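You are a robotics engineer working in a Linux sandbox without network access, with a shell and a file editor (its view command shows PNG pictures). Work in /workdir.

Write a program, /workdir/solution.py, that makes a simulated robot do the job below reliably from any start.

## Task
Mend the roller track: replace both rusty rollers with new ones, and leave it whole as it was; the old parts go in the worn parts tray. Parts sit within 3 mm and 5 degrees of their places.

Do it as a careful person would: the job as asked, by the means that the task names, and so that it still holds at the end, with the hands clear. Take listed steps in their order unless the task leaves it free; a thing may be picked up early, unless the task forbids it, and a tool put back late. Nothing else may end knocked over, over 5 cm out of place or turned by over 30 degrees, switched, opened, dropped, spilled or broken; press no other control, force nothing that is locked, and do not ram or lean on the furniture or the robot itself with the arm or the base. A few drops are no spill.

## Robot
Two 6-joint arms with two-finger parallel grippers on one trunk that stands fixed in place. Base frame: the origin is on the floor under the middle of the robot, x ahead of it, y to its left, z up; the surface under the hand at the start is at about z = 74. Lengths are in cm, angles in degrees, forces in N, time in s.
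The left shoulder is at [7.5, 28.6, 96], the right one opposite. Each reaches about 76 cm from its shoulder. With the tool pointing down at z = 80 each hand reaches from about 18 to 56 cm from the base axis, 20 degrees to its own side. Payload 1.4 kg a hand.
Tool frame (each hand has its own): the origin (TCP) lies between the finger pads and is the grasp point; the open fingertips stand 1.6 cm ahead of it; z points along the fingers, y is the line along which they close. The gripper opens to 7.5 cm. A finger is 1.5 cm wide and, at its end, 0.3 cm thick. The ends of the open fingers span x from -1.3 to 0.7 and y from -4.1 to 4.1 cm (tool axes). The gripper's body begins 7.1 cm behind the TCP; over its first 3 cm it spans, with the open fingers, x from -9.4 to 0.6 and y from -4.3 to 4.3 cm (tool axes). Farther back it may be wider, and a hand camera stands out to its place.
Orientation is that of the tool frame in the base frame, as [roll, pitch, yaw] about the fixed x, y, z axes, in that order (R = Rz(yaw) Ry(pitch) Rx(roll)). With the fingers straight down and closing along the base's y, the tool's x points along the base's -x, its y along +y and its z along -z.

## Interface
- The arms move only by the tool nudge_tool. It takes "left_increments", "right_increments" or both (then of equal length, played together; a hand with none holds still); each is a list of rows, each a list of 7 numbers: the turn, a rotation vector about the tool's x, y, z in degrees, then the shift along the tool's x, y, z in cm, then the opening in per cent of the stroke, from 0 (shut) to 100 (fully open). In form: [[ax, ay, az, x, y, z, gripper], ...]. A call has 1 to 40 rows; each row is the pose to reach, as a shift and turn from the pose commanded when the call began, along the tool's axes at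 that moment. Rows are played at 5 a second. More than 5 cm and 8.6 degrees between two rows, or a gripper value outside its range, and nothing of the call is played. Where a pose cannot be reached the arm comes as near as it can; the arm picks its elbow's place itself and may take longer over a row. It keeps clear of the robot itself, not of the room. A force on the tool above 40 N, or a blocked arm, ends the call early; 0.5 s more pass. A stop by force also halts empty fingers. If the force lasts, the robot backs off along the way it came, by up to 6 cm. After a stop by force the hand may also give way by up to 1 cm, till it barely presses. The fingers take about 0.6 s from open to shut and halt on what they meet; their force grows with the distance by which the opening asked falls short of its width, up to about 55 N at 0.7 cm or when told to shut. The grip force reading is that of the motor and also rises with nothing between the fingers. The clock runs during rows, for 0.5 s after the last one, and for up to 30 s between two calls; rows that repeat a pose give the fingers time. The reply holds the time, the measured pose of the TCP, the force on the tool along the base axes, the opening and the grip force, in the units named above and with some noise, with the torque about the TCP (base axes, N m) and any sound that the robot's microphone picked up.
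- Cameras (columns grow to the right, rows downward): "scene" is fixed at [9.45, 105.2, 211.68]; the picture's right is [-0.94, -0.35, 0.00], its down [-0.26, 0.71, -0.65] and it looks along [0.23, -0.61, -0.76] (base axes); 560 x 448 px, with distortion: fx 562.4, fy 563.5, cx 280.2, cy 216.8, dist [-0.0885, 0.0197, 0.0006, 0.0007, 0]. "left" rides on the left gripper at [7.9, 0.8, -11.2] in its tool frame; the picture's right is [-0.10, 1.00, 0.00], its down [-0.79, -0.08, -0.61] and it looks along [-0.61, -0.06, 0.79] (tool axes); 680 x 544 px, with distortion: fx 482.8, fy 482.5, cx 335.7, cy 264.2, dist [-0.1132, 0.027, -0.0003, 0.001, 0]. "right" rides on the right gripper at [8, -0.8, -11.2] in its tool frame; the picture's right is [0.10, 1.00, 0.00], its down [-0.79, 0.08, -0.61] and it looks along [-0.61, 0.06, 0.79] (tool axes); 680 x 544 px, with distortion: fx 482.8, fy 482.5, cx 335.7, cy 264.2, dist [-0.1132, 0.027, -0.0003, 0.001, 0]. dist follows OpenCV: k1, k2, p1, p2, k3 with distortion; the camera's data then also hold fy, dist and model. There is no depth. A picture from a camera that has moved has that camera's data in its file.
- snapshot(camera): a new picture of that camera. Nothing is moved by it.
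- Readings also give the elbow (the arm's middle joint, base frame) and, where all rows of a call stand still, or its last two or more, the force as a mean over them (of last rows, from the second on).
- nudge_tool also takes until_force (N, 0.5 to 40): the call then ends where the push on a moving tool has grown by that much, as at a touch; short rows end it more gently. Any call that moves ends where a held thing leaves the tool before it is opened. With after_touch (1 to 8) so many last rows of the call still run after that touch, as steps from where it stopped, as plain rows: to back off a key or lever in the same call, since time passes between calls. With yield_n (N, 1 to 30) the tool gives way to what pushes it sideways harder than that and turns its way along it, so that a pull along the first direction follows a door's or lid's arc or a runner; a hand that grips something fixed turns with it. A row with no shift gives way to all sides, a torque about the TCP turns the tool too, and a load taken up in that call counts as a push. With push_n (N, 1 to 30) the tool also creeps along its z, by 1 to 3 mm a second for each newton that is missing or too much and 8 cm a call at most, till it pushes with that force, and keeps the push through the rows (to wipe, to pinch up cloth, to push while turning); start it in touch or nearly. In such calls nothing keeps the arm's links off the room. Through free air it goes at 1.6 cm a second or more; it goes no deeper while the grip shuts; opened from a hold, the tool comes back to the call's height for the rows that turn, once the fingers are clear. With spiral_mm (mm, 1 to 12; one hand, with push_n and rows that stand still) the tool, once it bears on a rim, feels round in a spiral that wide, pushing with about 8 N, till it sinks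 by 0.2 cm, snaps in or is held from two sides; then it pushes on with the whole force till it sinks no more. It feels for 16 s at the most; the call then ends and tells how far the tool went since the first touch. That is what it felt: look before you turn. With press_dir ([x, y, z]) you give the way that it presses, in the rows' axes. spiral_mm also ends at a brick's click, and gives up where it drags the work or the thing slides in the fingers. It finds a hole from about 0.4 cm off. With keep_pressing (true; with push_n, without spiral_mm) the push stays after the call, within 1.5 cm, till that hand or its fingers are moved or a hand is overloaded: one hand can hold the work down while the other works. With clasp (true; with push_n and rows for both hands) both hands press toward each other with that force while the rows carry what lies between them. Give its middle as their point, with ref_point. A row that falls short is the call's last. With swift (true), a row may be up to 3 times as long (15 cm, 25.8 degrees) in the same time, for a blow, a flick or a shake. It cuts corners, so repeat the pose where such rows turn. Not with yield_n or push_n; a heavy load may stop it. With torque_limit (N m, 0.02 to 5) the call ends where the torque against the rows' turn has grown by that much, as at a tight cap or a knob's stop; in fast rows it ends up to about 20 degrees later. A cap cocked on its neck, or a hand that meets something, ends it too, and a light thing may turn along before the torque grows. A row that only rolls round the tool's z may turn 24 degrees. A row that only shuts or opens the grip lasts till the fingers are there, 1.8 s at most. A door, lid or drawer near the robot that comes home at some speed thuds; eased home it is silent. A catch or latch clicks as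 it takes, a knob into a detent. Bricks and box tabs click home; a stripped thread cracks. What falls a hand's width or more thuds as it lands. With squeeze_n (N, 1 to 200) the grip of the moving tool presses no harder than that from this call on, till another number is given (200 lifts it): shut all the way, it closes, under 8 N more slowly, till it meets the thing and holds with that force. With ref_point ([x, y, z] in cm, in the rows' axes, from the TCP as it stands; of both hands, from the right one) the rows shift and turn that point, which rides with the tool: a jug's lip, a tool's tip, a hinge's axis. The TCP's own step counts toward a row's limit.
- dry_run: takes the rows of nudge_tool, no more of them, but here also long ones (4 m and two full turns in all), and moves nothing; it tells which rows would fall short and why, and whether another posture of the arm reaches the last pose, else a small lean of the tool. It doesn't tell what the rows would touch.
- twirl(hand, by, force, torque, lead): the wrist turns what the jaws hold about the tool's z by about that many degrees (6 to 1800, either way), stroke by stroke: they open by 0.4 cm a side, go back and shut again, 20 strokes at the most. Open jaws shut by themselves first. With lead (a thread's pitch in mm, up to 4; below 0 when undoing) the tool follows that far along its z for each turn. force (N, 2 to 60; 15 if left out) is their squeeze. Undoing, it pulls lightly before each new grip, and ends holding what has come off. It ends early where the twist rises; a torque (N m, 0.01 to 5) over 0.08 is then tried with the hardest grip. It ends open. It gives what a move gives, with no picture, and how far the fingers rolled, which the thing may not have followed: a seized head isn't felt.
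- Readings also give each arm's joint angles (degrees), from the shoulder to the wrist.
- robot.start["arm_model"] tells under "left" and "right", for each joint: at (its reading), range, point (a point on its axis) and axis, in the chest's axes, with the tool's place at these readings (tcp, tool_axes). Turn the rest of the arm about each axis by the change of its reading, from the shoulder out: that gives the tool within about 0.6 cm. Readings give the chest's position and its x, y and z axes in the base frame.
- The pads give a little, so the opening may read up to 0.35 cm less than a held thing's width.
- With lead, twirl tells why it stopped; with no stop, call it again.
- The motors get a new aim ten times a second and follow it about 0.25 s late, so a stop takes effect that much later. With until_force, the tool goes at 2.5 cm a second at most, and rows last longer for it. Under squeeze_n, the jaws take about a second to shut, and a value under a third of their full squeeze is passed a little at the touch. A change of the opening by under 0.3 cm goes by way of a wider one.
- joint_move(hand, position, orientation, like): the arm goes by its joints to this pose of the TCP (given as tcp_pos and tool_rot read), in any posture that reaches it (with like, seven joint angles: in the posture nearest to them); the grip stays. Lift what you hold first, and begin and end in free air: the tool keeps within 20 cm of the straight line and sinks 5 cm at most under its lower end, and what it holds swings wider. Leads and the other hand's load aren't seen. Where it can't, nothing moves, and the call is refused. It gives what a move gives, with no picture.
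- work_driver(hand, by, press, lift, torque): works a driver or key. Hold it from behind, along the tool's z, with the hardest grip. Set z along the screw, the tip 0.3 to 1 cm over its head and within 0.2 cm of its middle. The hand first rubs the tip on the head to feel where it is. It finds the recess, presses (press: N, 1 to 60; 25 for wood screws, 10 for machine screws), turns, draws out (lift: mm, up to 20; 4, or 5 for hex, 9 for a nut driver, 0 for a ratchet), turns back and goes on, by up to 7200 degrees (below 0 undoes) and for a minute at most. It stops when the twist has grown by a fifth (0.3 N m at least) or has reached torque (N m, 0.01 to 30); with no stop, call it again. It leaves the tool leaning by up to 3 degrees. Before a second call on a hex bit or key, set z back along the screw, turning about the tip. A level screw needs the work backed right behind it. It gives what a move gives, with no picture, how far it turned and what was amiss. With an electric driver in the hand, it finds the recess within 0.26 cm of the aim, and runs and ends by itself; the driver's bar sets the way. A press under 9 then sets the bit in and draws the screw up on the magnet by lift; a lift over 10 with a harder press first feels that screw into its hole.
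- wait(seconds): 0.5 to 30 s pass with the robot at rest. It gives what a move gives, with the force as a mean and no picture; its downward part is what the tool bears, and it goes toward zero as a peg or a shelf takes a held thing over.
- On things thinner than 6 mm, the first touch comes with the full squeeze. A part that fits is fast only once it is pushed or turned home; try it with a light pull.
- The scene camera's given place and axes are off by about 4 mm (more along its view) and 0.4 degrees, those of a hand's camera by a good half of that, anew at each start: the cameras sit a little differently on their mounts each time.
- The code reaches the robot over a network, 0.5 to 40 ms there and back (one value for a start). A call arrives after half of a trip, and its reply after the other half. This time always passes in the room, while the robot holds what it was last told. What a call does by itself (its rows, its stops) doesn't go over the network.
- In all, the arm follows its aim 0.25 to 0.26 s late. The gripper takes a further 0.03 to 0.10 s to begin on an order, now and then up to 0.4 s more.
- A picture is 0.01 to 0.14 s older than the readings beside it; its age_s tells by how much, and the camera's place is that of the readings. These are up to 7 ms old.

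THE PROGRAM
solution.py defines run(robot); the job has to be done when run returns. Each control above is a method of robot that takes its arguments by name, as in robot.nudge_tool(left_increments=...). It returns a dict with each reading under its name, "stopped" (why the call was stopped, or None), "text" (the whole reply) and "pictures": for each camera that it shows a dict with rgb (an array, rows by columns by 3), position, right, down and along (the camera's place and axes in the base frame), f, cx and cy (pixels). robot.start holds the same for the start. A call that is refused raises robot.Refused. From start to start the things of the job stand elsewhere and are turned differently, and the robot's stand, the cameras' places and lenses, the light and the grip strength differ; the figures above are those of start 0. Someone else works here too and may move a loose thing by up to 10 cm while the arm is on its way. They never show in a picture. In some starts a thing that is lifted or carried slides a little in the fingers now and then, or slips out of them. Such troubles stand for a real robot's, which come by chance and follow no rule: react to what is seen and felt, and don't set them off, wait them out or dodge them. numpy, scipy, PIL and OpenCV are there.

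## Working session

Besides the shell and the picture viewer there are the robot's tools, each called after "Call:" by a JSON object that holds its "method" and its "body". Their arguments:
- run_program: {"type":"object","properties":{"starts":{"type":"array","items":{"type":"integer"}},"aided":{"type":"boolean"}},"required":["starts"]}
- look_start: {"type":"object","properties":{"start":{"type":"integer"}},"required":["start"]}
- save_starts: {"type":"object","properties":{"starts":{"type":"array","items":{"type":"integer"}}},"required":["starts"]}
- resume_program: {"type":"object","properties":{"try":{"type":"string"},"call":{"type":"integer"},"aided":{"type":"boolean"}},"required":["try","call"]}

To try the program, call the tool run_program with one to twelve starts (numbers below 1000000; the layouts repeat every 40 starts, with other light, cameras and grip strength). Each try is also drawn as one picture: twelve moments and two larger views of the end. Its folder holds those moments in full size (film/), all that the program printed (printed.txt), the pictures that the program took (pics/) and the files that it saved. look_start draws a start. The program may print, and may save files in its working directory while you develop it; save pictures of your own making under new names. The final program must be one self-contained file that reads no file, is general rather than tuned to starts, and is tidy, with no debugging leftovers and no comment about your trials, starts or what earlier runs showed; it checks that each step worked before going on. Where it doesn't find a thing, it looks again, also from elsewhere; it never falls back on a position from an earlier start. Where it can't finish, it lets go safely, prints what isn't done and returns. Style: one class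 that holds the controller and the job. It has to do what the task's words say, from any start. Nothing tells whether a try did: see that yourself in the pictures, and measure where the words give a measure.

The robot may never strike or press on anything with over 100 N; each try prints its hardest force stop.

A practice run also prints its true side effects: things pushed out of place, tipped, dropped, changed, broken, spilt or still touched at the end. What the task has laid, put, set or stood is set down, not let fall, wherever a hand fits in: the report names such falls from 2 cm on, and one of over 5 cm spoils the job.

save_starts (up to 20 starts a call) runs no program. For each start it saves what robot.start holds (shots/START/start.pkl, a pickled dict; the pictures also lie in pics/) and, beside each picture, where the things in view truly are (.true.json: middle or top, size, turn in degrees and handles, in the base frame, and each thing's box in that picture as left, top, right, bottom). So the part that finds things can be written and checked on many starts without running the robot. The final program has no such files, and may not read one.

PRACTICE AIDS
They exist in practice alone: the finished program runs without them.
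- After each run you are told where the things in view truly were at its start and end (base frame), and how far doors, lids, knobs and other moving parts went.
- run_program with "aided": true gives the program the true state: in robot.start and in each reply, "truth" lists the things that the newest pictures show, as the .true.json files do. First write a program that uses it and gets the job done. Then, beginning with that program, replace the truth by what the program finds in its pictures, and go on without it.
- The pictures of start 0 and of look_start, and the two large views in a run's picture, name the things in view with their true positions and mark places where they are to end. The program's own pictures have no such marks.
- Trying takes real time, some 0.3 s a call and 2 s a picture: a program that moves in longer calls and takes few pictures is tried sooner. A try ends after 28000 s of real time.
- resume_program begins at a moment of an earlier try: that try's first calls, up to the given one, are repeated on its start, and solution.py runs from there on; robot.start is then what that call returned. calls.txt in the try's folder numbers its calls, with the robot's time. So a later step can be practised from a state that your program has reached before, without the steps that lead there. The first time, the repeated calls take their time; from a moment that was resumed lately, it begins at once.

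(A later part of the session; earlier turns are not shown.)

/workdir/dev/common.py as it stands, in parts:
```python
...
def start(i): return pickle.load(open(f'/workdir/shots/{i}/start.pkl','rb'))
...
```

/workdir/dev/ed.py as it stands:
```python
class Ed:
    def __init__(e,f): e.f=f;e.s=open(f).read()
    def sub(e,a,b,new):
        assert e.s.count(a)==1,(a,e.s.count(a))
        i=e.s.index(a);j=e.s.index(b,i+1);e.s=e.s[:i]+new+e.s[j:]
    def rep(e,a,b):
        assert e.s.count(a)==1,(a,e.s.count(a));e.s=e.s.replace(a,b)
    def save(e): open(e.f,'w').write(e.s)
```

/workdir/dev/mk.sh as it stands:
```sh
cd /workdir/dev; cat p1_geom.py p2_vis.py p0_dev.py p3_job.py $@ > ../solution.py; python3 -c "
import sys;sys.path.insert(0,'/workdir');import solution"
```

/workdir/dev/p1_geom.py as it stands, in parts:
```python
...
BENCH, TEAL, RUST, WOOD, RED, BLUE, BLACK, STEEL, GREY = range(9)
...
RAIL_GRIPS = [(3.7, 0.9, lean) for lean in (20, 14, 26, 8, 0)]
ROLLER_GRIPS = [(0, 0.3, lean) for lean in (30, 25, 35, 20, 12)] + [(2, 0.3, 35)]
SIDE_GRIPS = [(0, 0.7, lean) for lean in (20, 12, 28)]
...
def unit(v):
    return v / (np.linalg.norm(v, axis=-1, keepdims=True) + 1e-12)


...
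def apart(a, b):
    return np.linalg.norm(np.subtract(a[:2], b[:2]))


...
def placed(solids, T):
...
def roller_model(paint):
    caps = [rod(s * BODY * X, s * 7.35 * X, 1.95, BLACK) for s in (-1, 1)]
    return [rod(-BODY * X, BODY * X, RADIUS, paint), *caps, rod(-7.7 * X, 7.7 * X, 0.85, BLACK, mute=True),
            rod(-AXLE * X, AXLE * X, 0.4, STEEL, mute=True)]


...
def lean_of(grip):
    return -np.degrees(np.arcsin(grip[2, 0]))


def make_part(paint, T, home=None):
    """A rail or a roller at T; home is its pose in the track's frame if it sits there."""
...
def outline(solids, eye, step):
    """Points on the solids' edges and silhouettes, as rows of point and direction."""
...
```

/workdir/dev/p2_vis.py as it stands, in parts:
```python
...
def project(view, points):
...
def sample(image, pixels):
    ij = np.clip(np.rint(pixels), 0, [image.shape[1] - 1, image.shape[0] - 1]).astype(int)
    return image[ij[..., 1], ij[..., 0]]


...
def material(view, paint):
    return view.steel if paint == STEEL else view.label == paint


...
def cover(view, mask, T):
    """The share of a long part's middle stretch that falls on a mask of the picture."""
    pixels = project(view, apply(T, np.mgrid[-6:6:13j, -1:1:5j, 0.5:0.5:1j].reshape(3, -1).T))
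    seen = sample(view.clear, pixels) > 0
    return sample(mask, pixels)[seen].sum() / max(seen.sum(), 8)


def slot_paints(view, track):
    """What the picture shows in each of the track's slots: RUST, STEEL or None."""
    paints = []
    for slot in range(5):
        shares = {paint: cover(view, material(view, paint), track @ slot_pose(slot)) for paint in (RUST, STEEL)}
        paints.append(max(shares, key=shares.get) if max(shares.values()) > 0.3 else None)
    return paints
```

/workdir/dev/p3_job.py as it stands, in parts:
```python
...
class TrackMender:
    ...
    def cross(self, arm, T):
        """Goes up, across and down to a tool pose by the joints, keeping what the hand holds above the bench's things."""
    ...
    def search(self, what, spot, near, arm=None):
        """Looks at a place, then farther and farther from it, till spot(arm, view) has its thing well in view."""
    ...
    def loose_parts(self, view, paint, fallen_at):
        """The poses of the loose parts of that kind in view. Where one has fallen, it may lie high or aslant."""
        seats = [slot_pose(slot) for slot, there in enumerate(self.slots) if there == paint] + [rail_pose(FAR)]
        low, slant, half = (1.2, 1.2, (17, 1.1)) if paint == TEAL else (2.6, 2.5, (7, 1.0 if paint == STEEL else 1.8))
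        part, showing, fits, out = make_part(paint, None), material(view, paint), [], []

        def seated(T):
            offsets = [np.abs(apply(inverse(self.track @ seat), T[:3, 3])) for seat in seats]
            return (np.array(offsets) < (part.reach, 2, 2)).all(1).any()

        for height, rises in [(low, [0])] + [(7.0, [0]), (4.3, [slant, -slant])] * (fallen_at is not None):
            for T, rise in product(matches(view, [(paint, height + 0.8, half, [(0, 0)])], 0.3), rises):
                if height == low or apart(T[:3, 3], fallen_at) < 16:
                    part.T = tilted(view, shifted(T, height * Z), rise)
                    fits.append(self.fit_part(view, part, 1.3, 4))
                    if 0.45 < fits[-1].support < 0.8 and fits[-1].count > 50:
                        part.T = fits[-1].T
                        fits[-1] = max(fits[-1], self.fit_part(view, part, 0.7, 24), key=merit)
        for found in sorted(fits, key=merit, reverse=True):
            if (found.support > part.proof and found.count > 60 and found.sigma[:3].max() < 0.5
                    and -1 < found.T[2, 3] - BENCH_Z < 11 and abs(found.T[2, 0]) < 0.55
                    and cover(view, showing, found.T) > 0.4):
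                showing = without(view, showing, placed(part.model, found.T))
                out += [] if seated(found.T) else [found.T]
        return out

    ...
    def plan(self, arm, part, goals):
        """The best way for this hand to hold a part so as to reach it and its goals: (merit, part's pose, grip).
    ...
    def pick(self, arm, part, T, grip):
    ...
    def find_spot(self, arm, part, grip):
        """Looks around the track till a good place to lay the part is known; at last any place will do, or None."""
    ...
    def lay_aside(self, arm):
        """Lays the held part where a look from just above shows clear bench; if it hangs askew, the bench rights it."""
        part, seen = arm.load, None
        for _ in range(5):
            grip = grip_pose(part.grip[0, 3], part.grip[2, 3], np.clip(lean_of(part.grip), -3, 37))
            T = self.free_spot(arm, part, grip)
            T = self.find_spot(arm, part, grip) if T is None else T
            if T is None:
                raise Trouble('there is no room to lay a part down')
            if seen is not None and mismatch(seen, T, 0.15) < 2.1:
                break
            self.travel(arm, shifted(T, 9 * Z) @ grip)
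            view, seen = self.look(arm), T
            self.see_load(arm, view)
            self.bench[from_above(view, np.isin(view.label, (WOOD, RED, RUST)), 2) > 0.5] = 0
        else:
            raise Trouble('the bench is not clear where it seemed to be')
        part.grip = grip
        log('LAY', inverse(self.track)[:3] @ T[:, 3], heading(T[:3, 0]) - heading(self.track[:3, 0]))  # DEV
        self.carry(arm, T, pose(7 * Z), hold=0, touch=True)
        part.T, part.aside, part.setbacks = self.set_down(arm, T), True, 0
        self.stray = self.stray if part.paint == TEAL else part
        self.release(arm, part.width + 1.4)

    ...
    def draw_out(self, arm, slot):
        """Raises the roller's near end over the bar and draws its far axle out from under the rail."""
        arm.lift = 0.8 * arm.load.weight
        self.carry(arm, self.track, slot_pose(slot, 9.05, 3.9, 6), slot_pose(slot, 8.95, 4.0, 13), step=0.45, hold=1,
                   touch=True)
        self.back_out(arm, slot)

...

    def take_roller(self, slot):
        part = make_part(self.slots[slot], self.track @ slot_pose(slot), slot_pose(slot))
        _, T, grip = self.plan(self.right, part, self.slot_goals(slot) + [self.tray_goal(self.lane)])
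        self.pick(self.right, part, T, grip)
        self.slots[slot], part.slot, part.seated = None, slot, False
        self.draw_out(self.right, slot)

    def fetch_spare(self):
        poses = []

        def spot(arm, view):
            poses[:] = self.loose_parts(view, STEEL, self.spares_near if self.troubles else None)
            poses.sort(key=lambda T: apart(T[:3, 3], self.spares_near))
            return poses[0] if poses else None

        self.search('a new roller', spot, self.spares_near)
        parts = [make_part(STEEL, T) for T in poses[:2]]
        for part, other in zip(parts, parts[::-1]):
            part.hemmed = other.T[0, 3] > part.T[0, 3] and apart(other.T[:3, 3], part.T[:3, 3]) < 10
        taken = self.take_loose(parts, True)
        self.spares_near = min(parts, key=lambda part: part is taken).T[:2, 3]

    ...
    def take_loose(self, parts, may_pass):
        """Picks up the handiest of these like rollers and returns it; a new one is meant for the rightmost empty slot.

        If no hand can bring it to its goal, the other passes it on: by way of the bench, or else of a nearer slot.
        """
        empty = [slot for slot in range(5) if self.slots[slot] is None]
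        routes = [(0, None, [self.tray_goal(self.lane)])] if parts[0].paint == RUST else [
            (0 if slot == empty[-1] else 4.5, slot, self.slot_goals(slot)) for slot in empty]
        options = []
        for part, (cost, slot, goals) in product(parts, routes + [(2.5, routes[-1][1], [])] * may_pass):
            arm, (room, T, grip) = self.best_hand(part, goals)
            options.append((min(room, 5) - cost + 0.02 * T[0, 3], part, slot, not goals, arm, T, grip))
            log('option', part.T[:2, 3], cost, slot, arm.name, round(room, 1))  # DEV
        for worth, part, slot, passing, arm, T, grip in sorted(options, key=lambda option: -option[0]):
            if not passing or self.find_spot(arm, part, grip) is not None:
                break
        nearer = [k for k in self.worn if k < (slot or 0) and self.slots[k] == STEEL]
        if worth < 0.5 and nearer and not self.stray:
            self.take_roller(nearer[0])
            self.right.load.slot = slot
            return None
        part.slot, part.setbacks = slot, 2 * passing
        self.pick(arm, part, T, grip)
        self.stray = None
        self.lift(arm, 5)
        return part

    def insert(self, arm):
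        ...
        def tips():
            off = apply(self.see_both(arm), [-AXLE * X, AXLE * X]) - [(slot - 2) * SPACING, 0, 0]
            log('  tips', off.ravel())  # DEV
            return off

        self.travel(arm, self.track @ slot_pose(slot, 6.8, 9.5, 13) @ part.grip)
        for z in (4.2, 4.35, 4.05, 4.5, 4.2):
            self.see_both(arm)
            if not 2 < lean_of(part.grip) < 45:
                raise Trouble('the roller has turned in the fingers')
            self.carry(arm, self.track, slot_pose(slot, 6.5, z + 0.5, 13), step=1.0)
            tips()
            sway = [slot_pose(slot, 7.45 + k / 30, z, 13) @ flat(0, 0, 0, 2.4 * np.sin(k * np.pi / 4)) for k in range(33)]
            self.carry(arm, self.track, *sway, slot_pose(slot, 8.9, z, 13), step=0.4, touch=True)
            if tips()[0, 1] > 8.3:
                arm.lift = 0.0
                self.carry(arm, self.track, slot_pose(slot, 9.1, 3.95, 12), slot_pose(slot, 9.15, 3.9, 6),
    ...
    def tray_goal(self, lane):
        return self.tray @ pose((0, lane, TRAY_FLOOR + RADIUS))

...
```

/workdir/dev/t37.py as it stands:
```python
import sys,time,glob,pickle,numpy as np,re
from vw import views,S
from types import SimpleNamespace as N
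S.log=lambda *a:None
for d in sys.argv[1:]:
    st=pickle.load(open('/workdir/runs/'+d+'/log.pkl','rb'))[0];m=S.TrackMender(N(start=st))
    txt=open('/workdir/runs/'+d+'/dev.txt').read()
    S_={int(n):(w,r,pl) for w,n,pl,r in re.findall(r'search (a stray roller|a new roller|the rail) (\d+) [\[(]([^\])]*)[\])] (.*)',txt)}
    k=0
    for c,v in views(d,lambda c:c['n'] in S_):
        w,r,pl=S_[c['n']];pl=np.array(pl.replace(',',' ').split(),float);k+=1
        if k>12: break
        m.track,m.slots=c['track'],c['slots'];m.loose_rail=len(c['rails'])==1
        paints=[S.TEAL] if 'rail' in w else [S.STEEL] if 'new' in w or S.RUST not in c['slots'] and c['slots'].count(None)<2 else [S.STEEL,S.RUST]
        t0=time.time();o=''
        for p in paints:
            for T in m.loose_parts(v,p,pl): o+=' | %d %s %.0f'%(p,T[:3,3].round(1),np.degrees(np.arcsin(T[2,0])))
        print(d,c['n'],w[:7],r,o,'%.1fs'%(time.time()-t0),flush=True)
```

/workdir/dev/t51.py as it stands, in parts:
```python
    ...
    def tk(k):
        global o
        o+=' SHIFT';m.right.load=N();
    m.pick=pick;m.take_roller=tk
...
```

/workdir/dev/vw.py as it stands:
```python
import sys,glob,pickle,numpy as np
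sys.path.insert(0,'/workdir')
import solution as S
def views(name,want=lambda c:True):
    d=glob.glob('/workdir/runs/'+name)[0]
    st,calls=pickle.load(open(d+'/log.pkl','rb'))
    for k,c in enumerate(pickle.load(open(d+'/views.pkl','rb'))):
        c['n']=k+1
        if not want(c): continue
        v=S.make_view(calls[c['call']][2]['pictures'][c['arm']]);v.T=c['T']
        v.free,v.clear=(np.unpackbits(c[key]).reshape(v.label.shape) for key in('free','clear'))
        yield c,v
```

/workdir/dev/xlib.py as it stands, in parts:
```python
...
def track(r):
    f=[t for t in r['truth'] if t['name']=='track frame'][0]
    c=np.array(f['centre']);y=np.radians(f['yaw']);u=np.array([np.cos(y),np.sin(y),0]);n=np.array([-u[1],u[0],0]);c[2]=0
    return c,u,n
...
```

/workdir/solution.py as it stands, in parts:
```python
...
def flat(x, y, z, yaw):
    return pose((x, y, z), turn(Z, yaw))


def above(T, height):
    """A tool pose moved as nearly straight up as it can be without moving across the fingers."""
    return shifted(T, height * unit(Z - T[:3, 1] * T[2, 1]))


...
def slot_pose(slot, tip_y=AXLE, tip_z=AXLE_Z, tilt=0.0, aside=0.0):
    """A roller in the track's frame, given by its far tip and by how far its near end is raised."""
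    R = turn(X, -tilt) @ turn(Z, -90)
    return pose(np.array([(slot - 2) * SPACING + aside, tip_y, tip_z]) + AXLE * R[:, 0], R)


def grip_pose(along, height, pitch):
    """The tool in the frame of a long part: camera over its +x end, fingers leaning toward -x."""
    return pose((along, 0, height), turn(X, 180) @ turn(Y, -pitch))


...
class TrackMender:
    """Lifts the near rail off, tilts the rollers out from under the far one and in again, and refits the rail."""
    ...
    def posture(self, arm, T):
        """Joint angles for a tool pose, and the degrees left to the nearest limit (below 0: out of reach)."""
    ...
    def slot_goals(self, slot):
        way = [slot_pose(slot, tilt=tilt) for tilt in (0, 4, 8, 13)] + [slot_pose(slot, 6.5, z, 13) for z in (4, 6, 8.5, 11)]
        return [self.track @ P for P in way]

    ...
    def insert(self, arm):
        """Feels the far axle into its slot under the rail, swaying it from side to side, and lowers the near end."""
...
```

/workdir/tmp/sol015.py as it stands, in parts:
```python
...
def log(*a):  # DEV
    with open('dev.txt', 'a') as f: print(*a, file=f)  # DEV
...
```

```bash
cd /workdir/dev; ls -d ../runs/*_start12 ../runs/*_start31; python3 sm.py $(cd ../runs; ls -d *_start12 *_start31) 2>&1 | cut -c1-400; cat > t52.py <<'E'
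import sys,glob,pickle,json,time,numpy as np
sys.path.insert(0,'/workdir')
import solution as S
S.log=lambda *a:None
from types import SimpleNamespace as N
for n in (12,31,14):
    st=pickle.load(open(f'/workdir/shots/{n}/start.pkl','rb'))
    tr=json.load(open(glob.glob(f'/workdir/shots/{n}/pics/*scene*.true.json')[0]))['things']
    f=[t for t in tr if t['name']=='track frame'][0]
    m=S.TrackMender(N(start=st));m.track=S.flat(*f['centre'][:2],74,f['yaw']);m.slots=[7,None,7,None,7];m.worn=[1,3]
    print(n,f['centre'],f['yaw'],(m.track@S.slot_pose(1))[:3,3])
    for arm in (m.right,m.left):
      for g in [(0,.3,30),(0,.3,35),(2,.3,35),(3,.3,40)]:
        G=[P@S.grip_pose(*g) for P in m.slot_goals(1)];G+=[S.above(G[0],8)]
        print(arm.name,g,np.round([m.posture(arm,T)[1] for T in G],1))
E
python3 t52.py
```

```text
../runs/009_start12
../runs/013_start31
009_start12  rT20(lay 0,-16) rR35 rR30 lS30(lay -18,-23) rS30++= lS30x(3.8)+= rT20x...
013_start31 <S2L> rT20[pop](lay -1,-16) rR35 rR30 lS30(lay -7,-23) rS30 DROP[5.7, -2.6, 8.5] !the right arm stopped: injected! ???? lS30(lay -11,-25) rS30x(4.7) !the roller does not come free! x(7.5)x(5.7) !the roller does not come free!  !there is no room to lay a part down!  !there is no room to lay a part down!  !there is no room to lay a part down!  !there is no room to lay a part down!  !ther
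12 [51.3, -1.7, 77.0] -103.0 [52.78  4.73 77.8 ]
right (0, 0.3, 30) [ -8.2 -12.  -17.8 -50.9 -27.2 -39.7 -41.8 -49.5 -31.9]
right (0, 0.3, 35) [ 13.4  -2.3 -12.1 -42.6 -12.  -14.4 -32.3 -40.  -12.6]
right (2, 0.3, 35) [ 22.2  12.9  -5.6 -20.6 -11.9 -14.8 -27.  -33.5   9. ]
right (3, 0.3, 40) [ 32.9  26.5  18.2   0.4  16.4  12.6   5.5 -12.5  24.1]
left (0, 0.3, 30) [52.  44.4 35.4 20.3 35.9 33.7 30.1 25.3 44.9]
left (0, 0.3, 35) [59.8 53.2 45.5 33.8 46.  44.1 41.1 37.3 53.7]
left (2, 0.3, 35) [58.3 60.5 53.4 42.9 53.5 50.6 46.  41.2 60.8]
left (3, 0.3, 40) [48.9 54.3 60.5 55.5 60.6 60.5 55.8 51.  54. ]
31 [51.2, -8.8, 77.0] -117.0 [54.2  -2.92 77.8 ]
right (0, 0.3, 30) [ 21.4  13.   -1.6 -12.   -4.2 -13.7 -12.5 -13.5   5.8]
right (0, 0.3, 35) [ 28.7  22.3  13.9  -9.1  12.5   8.1  -1.5 -14.8  17.6]
right (2, 0.3, 35) [33.3 27.9 21.   8.7 19.4 15.9  9.6 -2.1 23.4]
right (3, 0.3, 40) [40.1 35.7 30.4 22.  28.6 25.9 21.4 15.  32. ]
left (0, 0.3, 30) [ 27.   13.  -15.1 -46.2 -14.8 -12.6 -33.7 -35.8  15.9]
left (0, 0.3, 35) [ 38.7  29.   15.4 -12.3  16.8  13.4   7.   -7.1  31. ]
left (2, 0.3, 35) [48.1 39.9 29.6 10.  30.  27.5 23.4 17.7 41.3]
left (3, 0.3, 40) [59.9 53.3 45.4 33.  45.7 43.8 40.8 36.9 54.6]
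14 [50.6, -3.5, 77.0] -93.0 [50.95  3.09 77.8 ]
right (0, 0.3, 30) [ 32.2  23.    9.9 -12.1   9.6   4.3 -11.9 -20.4  21.5]
right (0, 0.3, 35) [40.7 33.4 24.3  6.9 23.9 20.9 15.8  8.2 32.3]
right (2, 0.3, 35) [47.  40.6 32.8 20.1 32.  29.5 25.3 19.6 39.4]
right (3, 0.3, 40) [56.  50.6 44.3 34.7 43.3 41.2 37.8 33.5 49.6]
left (0, 0.3, 30) [52.6 45.6 37.5 24.6 37.7 35.5 32.  27.2 45.3]
left (0, 0.3, 35) [59.7 53.6 46.6 36.  46.7 44.8 41.5 36.6 53.4]
left (2, 0.3, 35) [59.3 60.  53.5 43.9 51.7 48.2 43.5 38.6 59.6]
left (3, 0.3, 40) [50.8 55.8 61.5 55.2 60.4 56.8 52.1 47.3 56.1]
```

```bash
cd /workdir/dev; cat > e17.py <<'E'
from ed import Ed
e=Ed('p1_geom.py')
e.rep("+ [(2, 0.3, 35)]","+ [(2, 0.3, 35), (3, 0.3, 39)]")
e.save()
e=Ed('p3_job.py')
e.rep("np.clip(lean_of(part.grip), -3, 37)","np.clip(lean_of(part.grip), -3, 40)")
e.rep("2 < lean_of(part.grip) < 45","2 < lean_of(part.grip) < 47")
e.sub('''    def take_roller(self''','''    def fetch_spare(self''','''    def take_roller(self, slot):
        """Draws a roller out and returns it. Where the right hand falls short, the left takes it and passes it on."""
        part, goals = make_part(self.slots[slot], self.track @ slot_pose(slot), slot_pose(slot)), self.slot_goals(slot)
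        arm, (room, T, grip) = self.right, self.plan(self.right, part, goals + [self.tray_goal(self.lane)])
        if room < 0:
            room, _, other = self.plan(self.left, part, goals)
            if room > 3 and self.find_spot(self.left, part, other) is not None:
                arm, grip, part.setbacks = self.left, other, 2
        self.pick(arm, part, T, grip)
        self.slots[slot], part.slot, part.seated = None, slot, False
        self.draw_out(arm, slot)
        return part

''')
e.rep('''            self.take_roller(nearer[0])
            self.right.load.slot = slot
            return None
''','''            self.take_roller(nearer[0]).slot = slot
            return None
''')
e.save()
E
python3 e17.py && sh mk.sh && sed -i 's/m.right.load=N();/return N()/' t51.py && python3 t51.py 12 31 14 7 21 39 && python3 t37.py 015_start30 015_start38 015_start4 2>&1 | cut -c1-200
```

```text
12 x51  rail r 8.0 l20 R -17.7 l39 R 8.0 l30 | x44 l>3 3.5 roll 0 l39 | x38 l>1 8.0 roll 0 l30 5.3s
31 x51  rail r 8.0 l20 R 3.5 l39 R 8.0 l30 | x46 l PASS>3 8.0 roll 0 l30 | x39 l>1 4.3 roll 0 l35 6.8s
14 x51  rail r 8.0 l20 R 5.1 l35 R 8.0 l30 | x51 l PASS>3 8.0 roll 0 l30 | x44 l>1 8.0 roll 0 l30 4.9s
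7 x53  rail r 8.0 l20 R 6.6 l35 R 8.0 l30 | x54 l PASS>3 8.0 roll 0 l30 | x47 l>1 3.5 roll 0 l39 6.7s
21 x48  rail r 8.0 l20 R 5.9 l35 R 8.0 l30 | x43 l>3 4.8 roll 0 l35 | x37 l>1 8.0 roll 0 l30 4.6s
39 x44  rail r 8.0 l20 R 8.0 l30 R 8.0 l30 | x37 r>3 3.4 roll 0 l39 | x44 l>1 4.8 roll 0 l35 4.4s
015_start30 19 a new r [30.74 22.35 76.44]  | 7 [30.8 22.3 76.4] -0 | 7 [24.2 21.  76.4] -2 7.1s
015_start30 23 a stray [50.67  4.89 75.98]  | 7 [50.7  4.9 76. ] -0 14.4s
015_start30 31 a new r None  | 7 [24.  21.2 76.4] 1 6.8s
015_start30 32 a new r [24.01 20.98 76.64]  | 7 [24.  21.  76.6] -1 5.8s
015_start30 33 a new r None  | 7 [24.  21.3 76.3] 1 7.0s
015_start30 34 a new r [24.14 21.31 76.49]  | 7 [24.1 21.3 76.5] -1 4.9s
015_start30 35 a new r None  | 7 [24.  21.1 76.3] 2 7.1s
015_start30 36 a new r None  | 7 [57.8  4.1 82.9] 6 8.2s
015_start30 37 a new r None  2.7s
015_start30 38 a new r None  6.7s
015_start30 39 a new r None  1.1s
015_start30 40 a new r None  9.5s
015_start38 19 a new r None  6.4s
015_start38 20 a new r [26.22 34.98 76.61]  | 7 [26.1 35.  76.8] 3 11.6s
015_start38 28 a new r None  2.2s
015_start38 29 a new r None  7.4s
015_start38 30 a new r None  2.1s
015_start38 31 a new r None  1.1s
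015_start38 32 a new r None  12.8s
015_start38 33 a new r None  1.1s
015_start38 34 a new r None  13.4s
015_start38 35 a new r None  | 7 [19.7 36.6 75.2] -1 13.9s
015_start38 36 a new r None  | 7 [ 57.2 -22.2  77.2] 33 12.0s
015_start38 37 a new r None  5.3s
015_start4 17 a new r [31.21 18.42 76.3 ]  | 7 [31.2 18.4 76.3] -0 | 7 [24.7 19.3 76.3] 1 5.9s
015_start4 18 a new r [31.26 18.59 76.45]  | 7 [31.2 18.6 76.6] -2 | 7 [24.  19.9 78. ] -9 18.1s
015_start4 26 a new r None  | 7 [24.1 19.7 77.8] -8 11.4s
015_start4 27 a new r [24.64 19.14 75.91]  | 7 [24.9 19.2 76.2] -0 6.1s
015_start4 28 a new r [24.68 19.57 76.6 ]  | 7 [24.6 19.6 76.7] -2 | 7 [61.9 -0.3 74.7] 6 12.5s
015_start4 32 a new r [24.85 19.32 76.69]  | 7 [24.8 19.3 76.9] 2 7.8s
015_start4 39 a stray [25.45 -0.15 76.31]  | 7 [25.5 -0.1 76.3] -0 7.3s
015_start4 47 the rai [ 28.28 -13.66  74.56]  | 1 [ 28.3 -13.7  74.6] -1 12.0s
```

```bash
cd /workdir/dev; cat > t53.py <<'E'
import sys,time,glob,pickle,numpy as np,re
from vw import views,S
from types import SimpleNamespace as N
S.log=lambda *a:None
of=S.TrackMender.fit_part;F=[]
def fp(self,view,part,doubt,tries):
    f=of(self,view,part,doubt,tries);F.append((f,tries));return f
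S.TrackMender.fit_part=fp
for d in sys.argv[1:]:
    st=pickle.load(open('/workdir/runs/'+d+'/log.pkl','rb'))[0];m=S.TrackMender(N(start=st))
    txt=open('/workdir/runs/'+d+'/dev.txt').read()
    S_={int(n):(w,r,pl) for w,n,pl,r in re.findall(r'search (a stray roller|a new roller|the rail) (\d+) [\[(]([^\])]*)[\])] (.*)',txt)}
    k=0
    for c,v in views(d,lambda c:c['n'] in S_):
        w,r,pl=S_[c['n']];pl=np.array(pl.replace(',',' ').split(),float);k+=1
        if k>22: break
        m.track,m.slots=c['track'],c['slots'];m.loose_rail=len(c['rails'])==1
        paints=[S.TEAL] if 'rail' in w else [S.STEEL] if 'new' in w or S.RUST not in c['slots'] and c['slots'].count(None)<2 else [S.STEEL,S.RUST]
        t0=time.time();o='';F.clear()
        for p in paints:
            for T in m.loose_parts(v,p,pl):
                f,n=[x for x in F if x[0].T is T][0]
                o+=' | %d %s %.0f s%.2f n%d %s c%.2f'%(p,T[:3,3].round(1),np.degrees(np.arcsin(T[2,0])),f.support,f.count,'RE'*(n>4),S.cover(v,S.material(v,p),T))
        if o: print(d,c['n'],w[:7],o,flush=True)
E
(python3 t53.py 015_start30 015_start4 > ../tmp/a.txt & python3 t53.py 015_start38 015_start18 015_start32 > ../tmp/b.txt; wait); cat ../tmp/a.txt ../tmp/b.txt | cut -c1-200
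```

```text
015_start30 19 a new r  | 7 [30.8 22.3 76.4] -0 s0.87 n154  c0.80 | 7 [24.2 21.  76.4] -2 s0.93 n71  c0.87
015_start30 23 a stray  | 7 [50.7  4.9 76. ] -0 s0.95 n157  c0.75
015_start30 31 a new r  | 7 [24.  21.2 76.4] 1 s0.87 n154 RE c0.80
015_start30 32 a new r  | 7 [24.  21.  76.6] -1 s0.90 n75  c0.83
015_start30 33 a new r  | 7 [24.  21.3 76.3] 1 s0.87 n153 RE c0.78
015_start30 34 a new r  | 7 [24.1 21.3 76.5] -1 s0.86 n154  c0.68
015_start30 35 a new r  | 7 [24.  21.1 76.3] 2 s0.86 n151 RE c0.80
015_start30 36 a new r  | 7 [57.8  4.1 82.9] 6 s0.83 n142 RE c0.42
015_start30 42 a new r  | 7 [ 59.8 -24.4  75.8] 0 s0.84 n97 RE c0.56
015_start30 46 a new r  | 7 [24.  21.  76.7] -1 s0.81 n132  c0.75 | 7 [ 68.7 -25.4  76.5] 12 s0.84 n74 RE c0.41
015_start30 47 a new r  | 7 [24.1 20.9 76.8] -0 s0.83 n111  c0.80 | 7 [64.1  1.9 77.3] 0 s0.73 n117 RE c0.58
015_start30 48 a new r  | 7 [24.  21.2 76.8] -1 s0.82 n133 RE c0.74 | 7 [ 68.9 -25.1  76.4] 12 s0.77 n68 RE c0.42
015_start30 49 a new r  | 7 [24.4 21.5 76.6] -2 s0.76 n77 RE c0.76
015_start30 50 a new r  | 7 [64.1  1.8 77.4] -1 s0.84 n89 RE c0.72
015_start4 17 a new r  | 7 [31.2 18.4 76.3] -0 s0.85 n146  c0.60 | 7 [24.7 19.3 76.3] 1 s0.81 n77 RE c0.87
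015_start4 18 a new r  | 7 [31.2 18.6 76.6] -2 s0.85 n148 RE c0.71 | 7 [24.  19.9 78. ] -9 s0.72 n99 RE c0.63
015_start4 26 a new r  | 7 [24.1 19.7 77.8] -8 s0.77 n104 RE c0.63
015_start4 27 a new r  | 7 [24.9 19.2 76.2] -0 s0.86 n84 RE c0.83
015_start4 28 a new r  | 7 [24.6 19.6 76.7] -2 s0.84 n138 RE c0.65 | 7 [61.9 -0.3 74.7] 6 s0.68 n112 RE c0.77
015_start4 32 a new r  | 7 [24.8 19.3 76.9] 2 s0.88 n127 RE c0.74
015_start4 39 a stray  | 7 [25.5 -0.1 76.3] -0 s0.91 n160  c1.00
015_start4 47 the rai  | 1 [ 28.3 -13.7  74.6] -1 s1.00 n164  c1.00
015_start38 20 a new r  | 7 [26.1 35.  76.8] 3 s0.85 n139 RE c0.80
015_start38 35 a new r  | 7 [19.7 36.6 75.2] -1 s0.79 n119 RE c0.73
015_start38 36 a new r  | 7 [ 57.2 -22.2  77.2] 33 s0.70 n97 RE c0.48
015_start38 41 a new r  | 7 [19.4 35.1 76.5] 0 s0.83 n133 RE c0.68
015_start38 45 a new r  | 7 [19.1 34.9 76.5] -2 s0.85 n123  c0.62
015_start18 18 a new r  | 7 [31.5 31.5 76.6] 3 s0.85 n138 RE c0.80
015_start18 42 a new r  | 7 [24.6 31.4 76.3] 0 s0.80 n131  c0.78
015_start18 50 the rai  | 1 [50.  -1.8 75.2] -0 s0.99 n200  c1.00
015_start32 10 the rai  | 1 [ 29.3 -13.5  79.9] -0 s0.96 n172  c1.00
015_start32 22 a new r  | 7 [37.4 23.5 76.3] -0 s0.89 n145  c0.80 | 7 [30.9 24.7 76.3] -0 s0.91 n124  c0.80
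015_start32 26 a new r  | 7 [37.3 23.3 76. ] 0 s0.88 n154  c0.88 | 7 [30.7 24.5 76.2] -0 s0.86 n148  c0.69
015_start32 30 a new r  | 7 [30.7 24.7 76.5] -4 s0.84 n137 RE c0.75 | 7 [37.2 23.6 76.4] -2 s0.85 n135 RE c0.94 | 7 [54.9 -6.5 77. ] -9 s0.71 n85 RE c0.93
015_start32 34 a new r  | 7 [37.4 23.7 76.3] -0 s0.84 n148  c0.80 | 7 [30.2 24.7 77.7] 7 s0.82 n103 RE c0.80
015_start32 38 a new r  | 7 [37.2 23.3 76. ] -0 s0.87 n150  c0.88 | 7 [30.6 24.6 76.3] -1 s0.87 n150 RE c0.74
015_start32 42 a new r  | 7 [30.7 24.8 76.5] -3 s0.85 n133 RE c0.80 | 7 [37.3 23.6 76.2] -0 s0.82 n134  c0.94
015_start32 46 a new r  | 7 [37.4 23.7 76.3] 0 s0.84 n149  c0.80 | 7 [30.9 24.9 76.4] -0 s0.89 n125  c0.80
015_start32 50 a new r  | 7 [37.3 23.3 76. ] -0 s0.87 n151  c0.86 | 7 [30.7 24.5 76.2] -0 s0.85 n147  c0.72
015_start32 54 a new r  | 7 [37.4 23.6 76.2] 2 s0.83 n136 RE c0.97 | 7 [30.8 24.7 76.3] -0 s0.82 n133  c0.75
015_start32 58 a new r  | 7 [37.3 23.7 76.4] 1 s0.87 n145 RE c0.80 | 7 [30.3 24.6 77.6] 7 s0.80 n101 RE c0.81
015_start32 62 a new r  | 7 [37.2 23.3 76. ] -0 s0.87 n150  c0.86 | 7 [30.7 24.5 76.1] 0 s0.84 n146  c0.69
```

```bash
cd /workdir/dev; cat mont.py; cat > t54.py <<'E'
import numpy as np,cv2
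from vw import views,S
from types import SimpleNamespace as N
import pickle
S.log=lambda *a:None
cases={'015_start30':[(36,(57.8,4.1)),(42,(59.8,-24.4)),(50,(64.1,1.8)),(31,(24,21.2))],'015_start4':[(28,(61.9,-.3)),(26,(24.1,19.7))],'015_start38':[(36,(57.2,-22.2)),(35,(19.7,36.6))],'015_start32':[(30,(54.9,-6.5))]}
tiles=[]
for d,L in cases.items():
    st=pickle.load(open('/workdir/runs/'+d+'/log.pkl','rb'))[0];m=S.TrackMender(N(start=st))
    for c,v in views(d,lambda c:c['n'] in dict(L)):
        m.track,m.slots=c['track'],c['slots'];m.loose_rail=True
        p=dict(L)[c['n']]
        P=m.loose_parts(v,S.STEEL,np.array(p))
        if not P: print('none',d,c['n']);continue
        T=min(P,key=lambda T:S.apart(T[:3,3],p))
        im=(255*(v.rgb/255)**.8).astype(np.uint8)[:,:,::-1].copy()
        px=S.project(v,S.outline(S.placed(S.roller_model(7),T),v.T[:3,3],1.0)[:,:3])
        for q in px: cv2.circle(im,tuple(int(t) for t in q),1,(0,0,255),-1)
        cx,cy=S.project(v,T[:3,3]).astype(int)
        im=cv2.copyMakeBorder(im,300,300,300,300,0)[cy+130:cy+470,cx+130:cx+470]
        cv2.putText(im,d[9:]+' %d'%c['n'],(4,16),0,.55,(0,255,255),1);tiles.append(im)
while len(tiles)%3: tiles.append(tiles[0]*0)
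cv2.imwrite('/workdir/tmp/m.png',np.vstack([np.hstack(tiles[i:i+3]) for i in range(0,len(tiles),3)]))
E
python3 t54.py
```

```text
import sys,cv2,numpy as np,glob
def mont(files,cols=3,sc=1.0,out='/workdir/tmp/m.png'):
    ims=[]
    for f in files:
        im=cv2.imread(f) if isinstance(f,str) else f
        im=cv2.resize(im,(int(680*sc),int(544*sc)),interpolation=cv2.INTER_AREA)
        if isinstance(f,str):cv2.putText(im,f.split('/')[-1][:-4],(4,16),0,.5,(0,255,255),1)
        ims.append(im)
    while len(ims)%cols:ims.append(ims[0]*0)
    cv2.imwrite(out,np.vstack([np.hstack(ims[i:i+cols]) for i in range(0,len(ims),cols)]))
if __name__=='__main__':
    d=sys.argv[1];cols=int(sys.argv[2]);sc=float(sys.argv[3])
    mont([glob.glob(f'/workdir/runs/{d}*/pics/{int(n):03d}_*.png')[0] for n in sys.argv[4:]],cols,sc)
```

View /workdir/tmp/m.png

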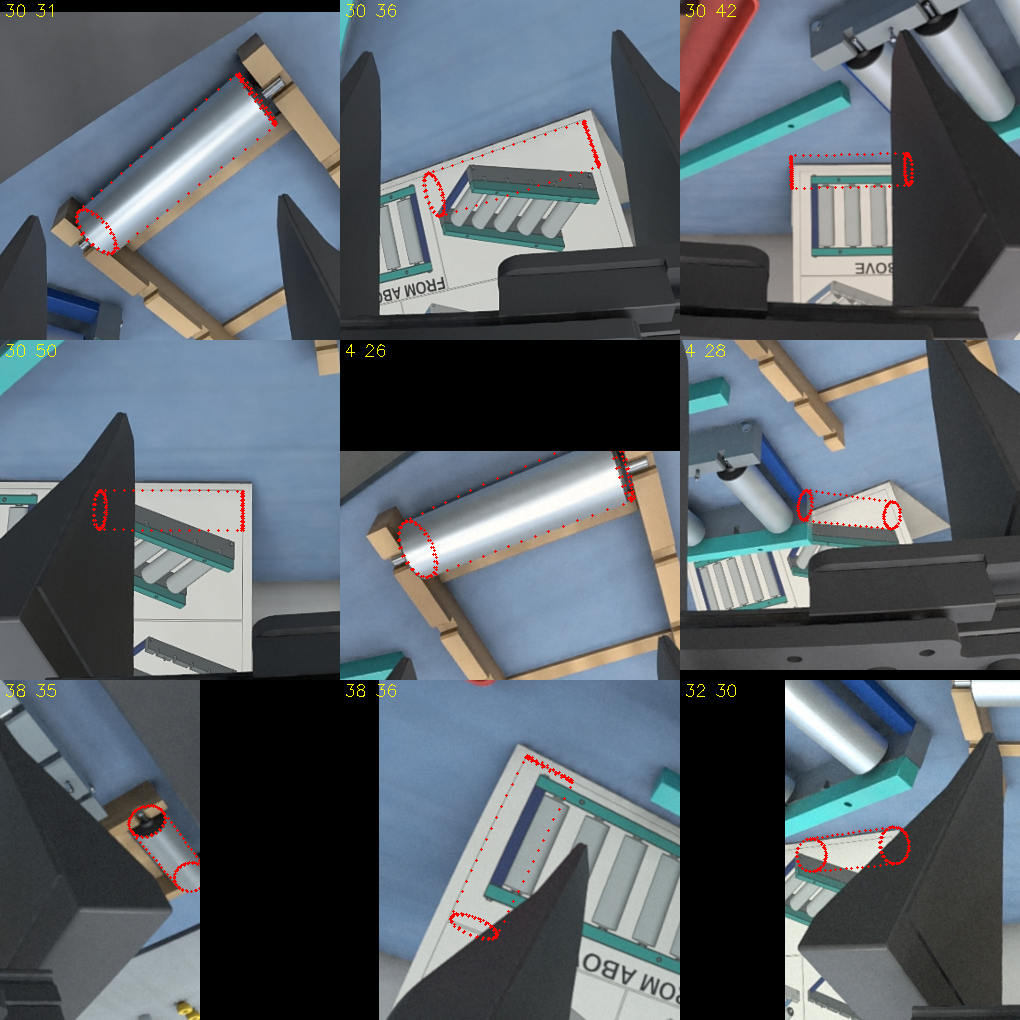

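```bash
cd /workdir/dev; cat > t55.py <<'E'
import sys,time,glob,pickle,numpy as np,re
from vw import views,S
from types import SimpleNamespace as N
S.log=lambda *a:None
out=[]
for d in sys.argv[2:]:
    st=pickle.load(open('/workdir/runs/'+d+'/log.pkl','rb'))[0];m=S.TrackMender(N(start=st))
    txt=open('/workdir/runs/'+d+'/dev.txt').read()
    S_={int(n):(w,r,pl) for w,n,pl,r in re.findall(r'search (a stray roller|a new roller) (\d+) [\[(]([^\])]*)[\])] (.*)',txt)}
    k=0
    for c,v in views(d,lambda c:c['n'] in S_):
        w,r,pl=S_[c['n']];pl=np.array(pl.replace(',',' ').split(),float);k+=1
        if k>(24 if d in('015_start30','015_start38') else 7): break
        m.track,m.slots=c['track'],c['slots'];m.loose_rail=len(c['rails'])==1
        for T in m.loose_parts(v,S.STEEL,pl):
            eye=v.T[:3,3];side=S.unit(np.cross(T[:3,0],eye-T[:3,3]))
            P=T[:3,3]+np.linspace(-5.5,5.5,12)[:,None,None]*T[:3,0]+np.linspace(-1.7,1.7,15)[None,:,None]*side
            px=S.project(v,P)
            out.append((d,c['n'],T,S.sample(v.rgb,px),S.sample(v.clear,px),S.sample(v.label,px),np.median(v.rgb[v.bench],0)))
pickle.dump(out,open('/workdir/tmp/'+sys.argv[1],'wb'))
E
(python3 t55.py c1.pkl 015_start30 015_start4 015_start14 015_start17 015_start33 013_start37 013_start34 013_start35 012_start24 012_start25 012_start26 012_start6 & python3 t55.py c2.pkl 015_start38 015_start18 015_start32 013_start31 013_start36 013_start39 012_start27 012_start28 012_start29 012_start23 012_start16; wait) 2>&1 | tail; ls -la ../tmp/c?.pkl
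```

```text
Traceback (most recent call last):
  File "/workdir/dev/t55.py", line 7, in <module>
    st=pickle.load(open('/workdir/runs/'+d+'/log.pkl','rb'))[0];m=S.TrackMender(N(start=st))
                   ~~~~^^^^^^^^^^^^^^^^^^^^^^^^^^^^^^^^^^^^
FileNotFoundError: [Errno 2] No such file or directory: '/workdir/runs/012_start25/log.pkl'
-rw-r--r-- 1 agent agent 113518 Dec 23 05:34 ../tmp/c2.pkl
```

```bash
cd /workdir/dev; ls ../runs/01[23]*/log.pkl | cut -d/ -f3 | tr '\n' ' '; (python3 t55.py c1.pkl 015_start30 015_start4 015_start14 & python3 t55.py c3.pkl 015_start17 015_start33 013_start37 013_start34 013_start35 012_start24 012_start26 012_start6; wait) 2>&1 | tail -3; cat > t56.py <<'E'
import pickle,glob,numpy as np
R=[]
for f in glob.glob('/workdir/tmp/c?.pkl'):
    for d,n,T,rgb,clear,label,bench in pickle.load(open(f,'rb')):
        G=np.ma.array(np.log(rgb.mean(2)+8),mask=clear==0)
        prof=np.ma.median(G,0);res=np.ma.abs(G-prof).mean()
        hump=prof.max()-max(prof[0],prof[-1]) if prof[0] is not np.ma.masked and prof[-1] is not np.ma.masked else np.nan
        R.append((T[0,3]>54,float(prof.std()),float(res),float(hump),float((label[clear>0]==1).mean()),d,n,T[:3,3].round(0),clear.mean()))
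A=np.array([r[:5] for r in R],float)
for r in sorted(R,key=lambda r:r[1]/r[2]):
    if r[0] or r[1]/r[2]<3.5: print('%d std %.2f res %.3f hump %.2f teal %.2f'%r[:5],*r[5:8],'%.1f ratio %.1f'%(r[8],r[1]/r[2]))
t=A[A[:,0]==0];print(len(t),np.nanpercentile(t[:,1:],[0,2,10,50,90,98,100],axis=0).round(3))
E
python3 t56.py
```

```text
012_start16 012_start23 012_start24 012_start26 012_start27 012_start28 012_start29 012_start30 012_start6 013_start18 013_start25 013_start31 013_start32 013_start33 013_start34 013_start35 013_start36 013_start37 013_start38 013_start39 1 std 0.03 res 0.143 hump 0.00 teal 0.00 015_start4 28 [62. -0. 75.] 1.0 ratio 0.2
0 std 0.11 res 0.168 hump 0.12 teal 0.00 013_start37 19 [46. 33. 76.] 1.0 ratio 0.6
0 std 0.20 res 0.216 hump 0.38 teal 0.00 013_start37 21 [38. -7. 78.] 0.7 ratio 0.9
1 std 0.12 res 0.120 hump nan teal 0.07 015_start30 46 [ 69. -25.  77.] 0.8 ratio 1.0
1 std 0.13 res 0.118 hump nan teal 0.08 015_start30 48 [ 69. -25.  76.] 0.8 ratio 1.1
1 std 0.31 res 0.263 hump 0.02 teal 0.05 015_start30 47 [64.  2. 77.] 1.0 ratio 1.2
0 std 0.17 res 0.143 hump 0.16 teal 0.00 015_start38 35 [20. 37. 75.] 1.0 ratio 1.2
1 std 0.40 res 0.313 hump 0.02 teal 0.11 015_start30 36 [58.  4. 83.] 1.0 ratio 1.3
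0 std 0.19 res 0.131 hump 0.29 teal 0.00 015_start30 52 [23. 22. 76.] 0.7 ratio 1.5
1 std 0.30 res 0.168 hump 0.03 teal 0.01 015_start30 50 [64.  2. 77.] 0.8 ratio 1.8
1 std 0.25 res 0.088 hump 0.57 teal 0.00 015_start32 30 [55. -7. 77.] 0.9 ratio 2.8
1 std 0.31 res 0.093 hump 0.13 teal 0.17 015_start30 42 [ 60. -24.  76.] 0.9 ratio 3.3
1 std 0.41 res 0.106 hump 0.01 teal 0.05 015_start38 36 [ 57. -22.  77.] 1.0 ratio 3.9
1 std 0.48 res 0.039 hump 0.48 teal 0.00 013_start31 30 [56. -1. 80.] 1.0 ratio 12.3
95 [[0.107 0.01  0.116 0.   ]
 [0.191 0.014 0.252 0.   ]
 [0.272 0.018 0.409 0.   ]
 [0.322 0.026 0.523 0.   ]
 [0.384 0.05  0.692 0.   ]
 [0.405 0.146 0.777 0.   ]
 [0.459 0.216 0.812 0.   ]]
```

```bash
cd /workdir/dev; cat > e18.py <<'E'
from ed import Ed
e=Ed('p2_vis.py')
e.rep('''def slot_paints(view''','''def gleams(view, T):
    """Whether a roller's place in the picture is brighter along its middle than along both flanks, as round steel is."""
    axes = np.array([T[:3, 0], unit(np.cross(T[:3, 0], view.T[:3, 3] - T[:3, 3]))])
    pixels = project(view, T[:3, 3] + np.dstack(np.mgrid[-5.5:5.5:12j, -1.7:1.7:15j]) @ axes)
    light = np.ma.median(np.ma.array(sample(view.rgb, pixels).mean(2) + 8, mask=sample(view.clear, pixels) == 0), 0)
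    return light.filled(0).max() > 1.16 * light.filled(np.inf)[[0, -1]].max()


def slot_paints(view''')
e.save()
e=Ed('p3_job.py')
e.rep("and cover(view, showing, found.T) > 0.4):","and cover(view, showing, found.T) > 0.4 and (paint != STEEL or gleams(view, found.T))):")
e.rep('''        self.search('a new roller', spot, self.spares_near)
        parts = [make_part(STEEL, T) for T in poses[:2]]
        for part, other in zip(parts, parts[::-1]):
            part.hemmed = other.T[0, 3] > part.T[0, 3] and apart(other.T[:3, 3], part.T[:3, 3]) < 10
''','''        first = self.search('a new roller', spot, self.spares_near)
        parts = [make_part(STEEL, T) for T in poses if apart(T[:3, 3], first[:3, 3]) < 10]
        for part in parts:
            part.hemmed = any(other.T[0, 3] > part.T[0, 3] for other in parts)
''')
e.save()
E
python3 e18.py && sh mk.sh && python3 t53.py 015_start32 | head -5; cat fault.txt
```

```text
015_start32 10 the rai  | 1 [ 29.3 -13.5  79.9] -0 s0.96 n172  c1.00
015_start32 22 a new r  | 7 [37.4 23.5 76.3] -0 s0.89 n145  c0.80 | 7 [30.9 24.7 76.3] -0 s0.91 n124  c0.80
015_start32 26 a new r  | 7 [37.3 23.3 76. ] 0 s0.88 n154  c0.88 | 7 [30.7 24.5 76.2] -0 s0.86 n148  c0.69
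015_start32 30 a new r  | 7 [30.7 24.7 76.5] -4 s0.84 n137 RE c0.75 | 7 [37.2 23.6 76.4] -2 s0.85 n135 RE c0.94 | 7 [54.9 -6.5 77. ] -9 s0.71 n85 RE c0.93
015_start32 34 a new r  | 7 [37.4 23.7 76.3] -0 s0.84 n148  c0.80 | 7 [30.2 24.7 77.7] 7 s0.82 n103 RE c0.80
Traceback (most recent call last):
  File "/workdir/dev/t53.py", line 24, in <module>
    if o: print(d,c['n'],w[:7],o,flush=True)
          ~~~~~^^^^^^^^^^^^^^^^^^^^^^^^^^^^^
BrokenPipeError: [Errno 32] Broken pipe
Exception ignored on flushing sys.stdout:
BrokenPipeError: [Errno 32] Broken pipe
```

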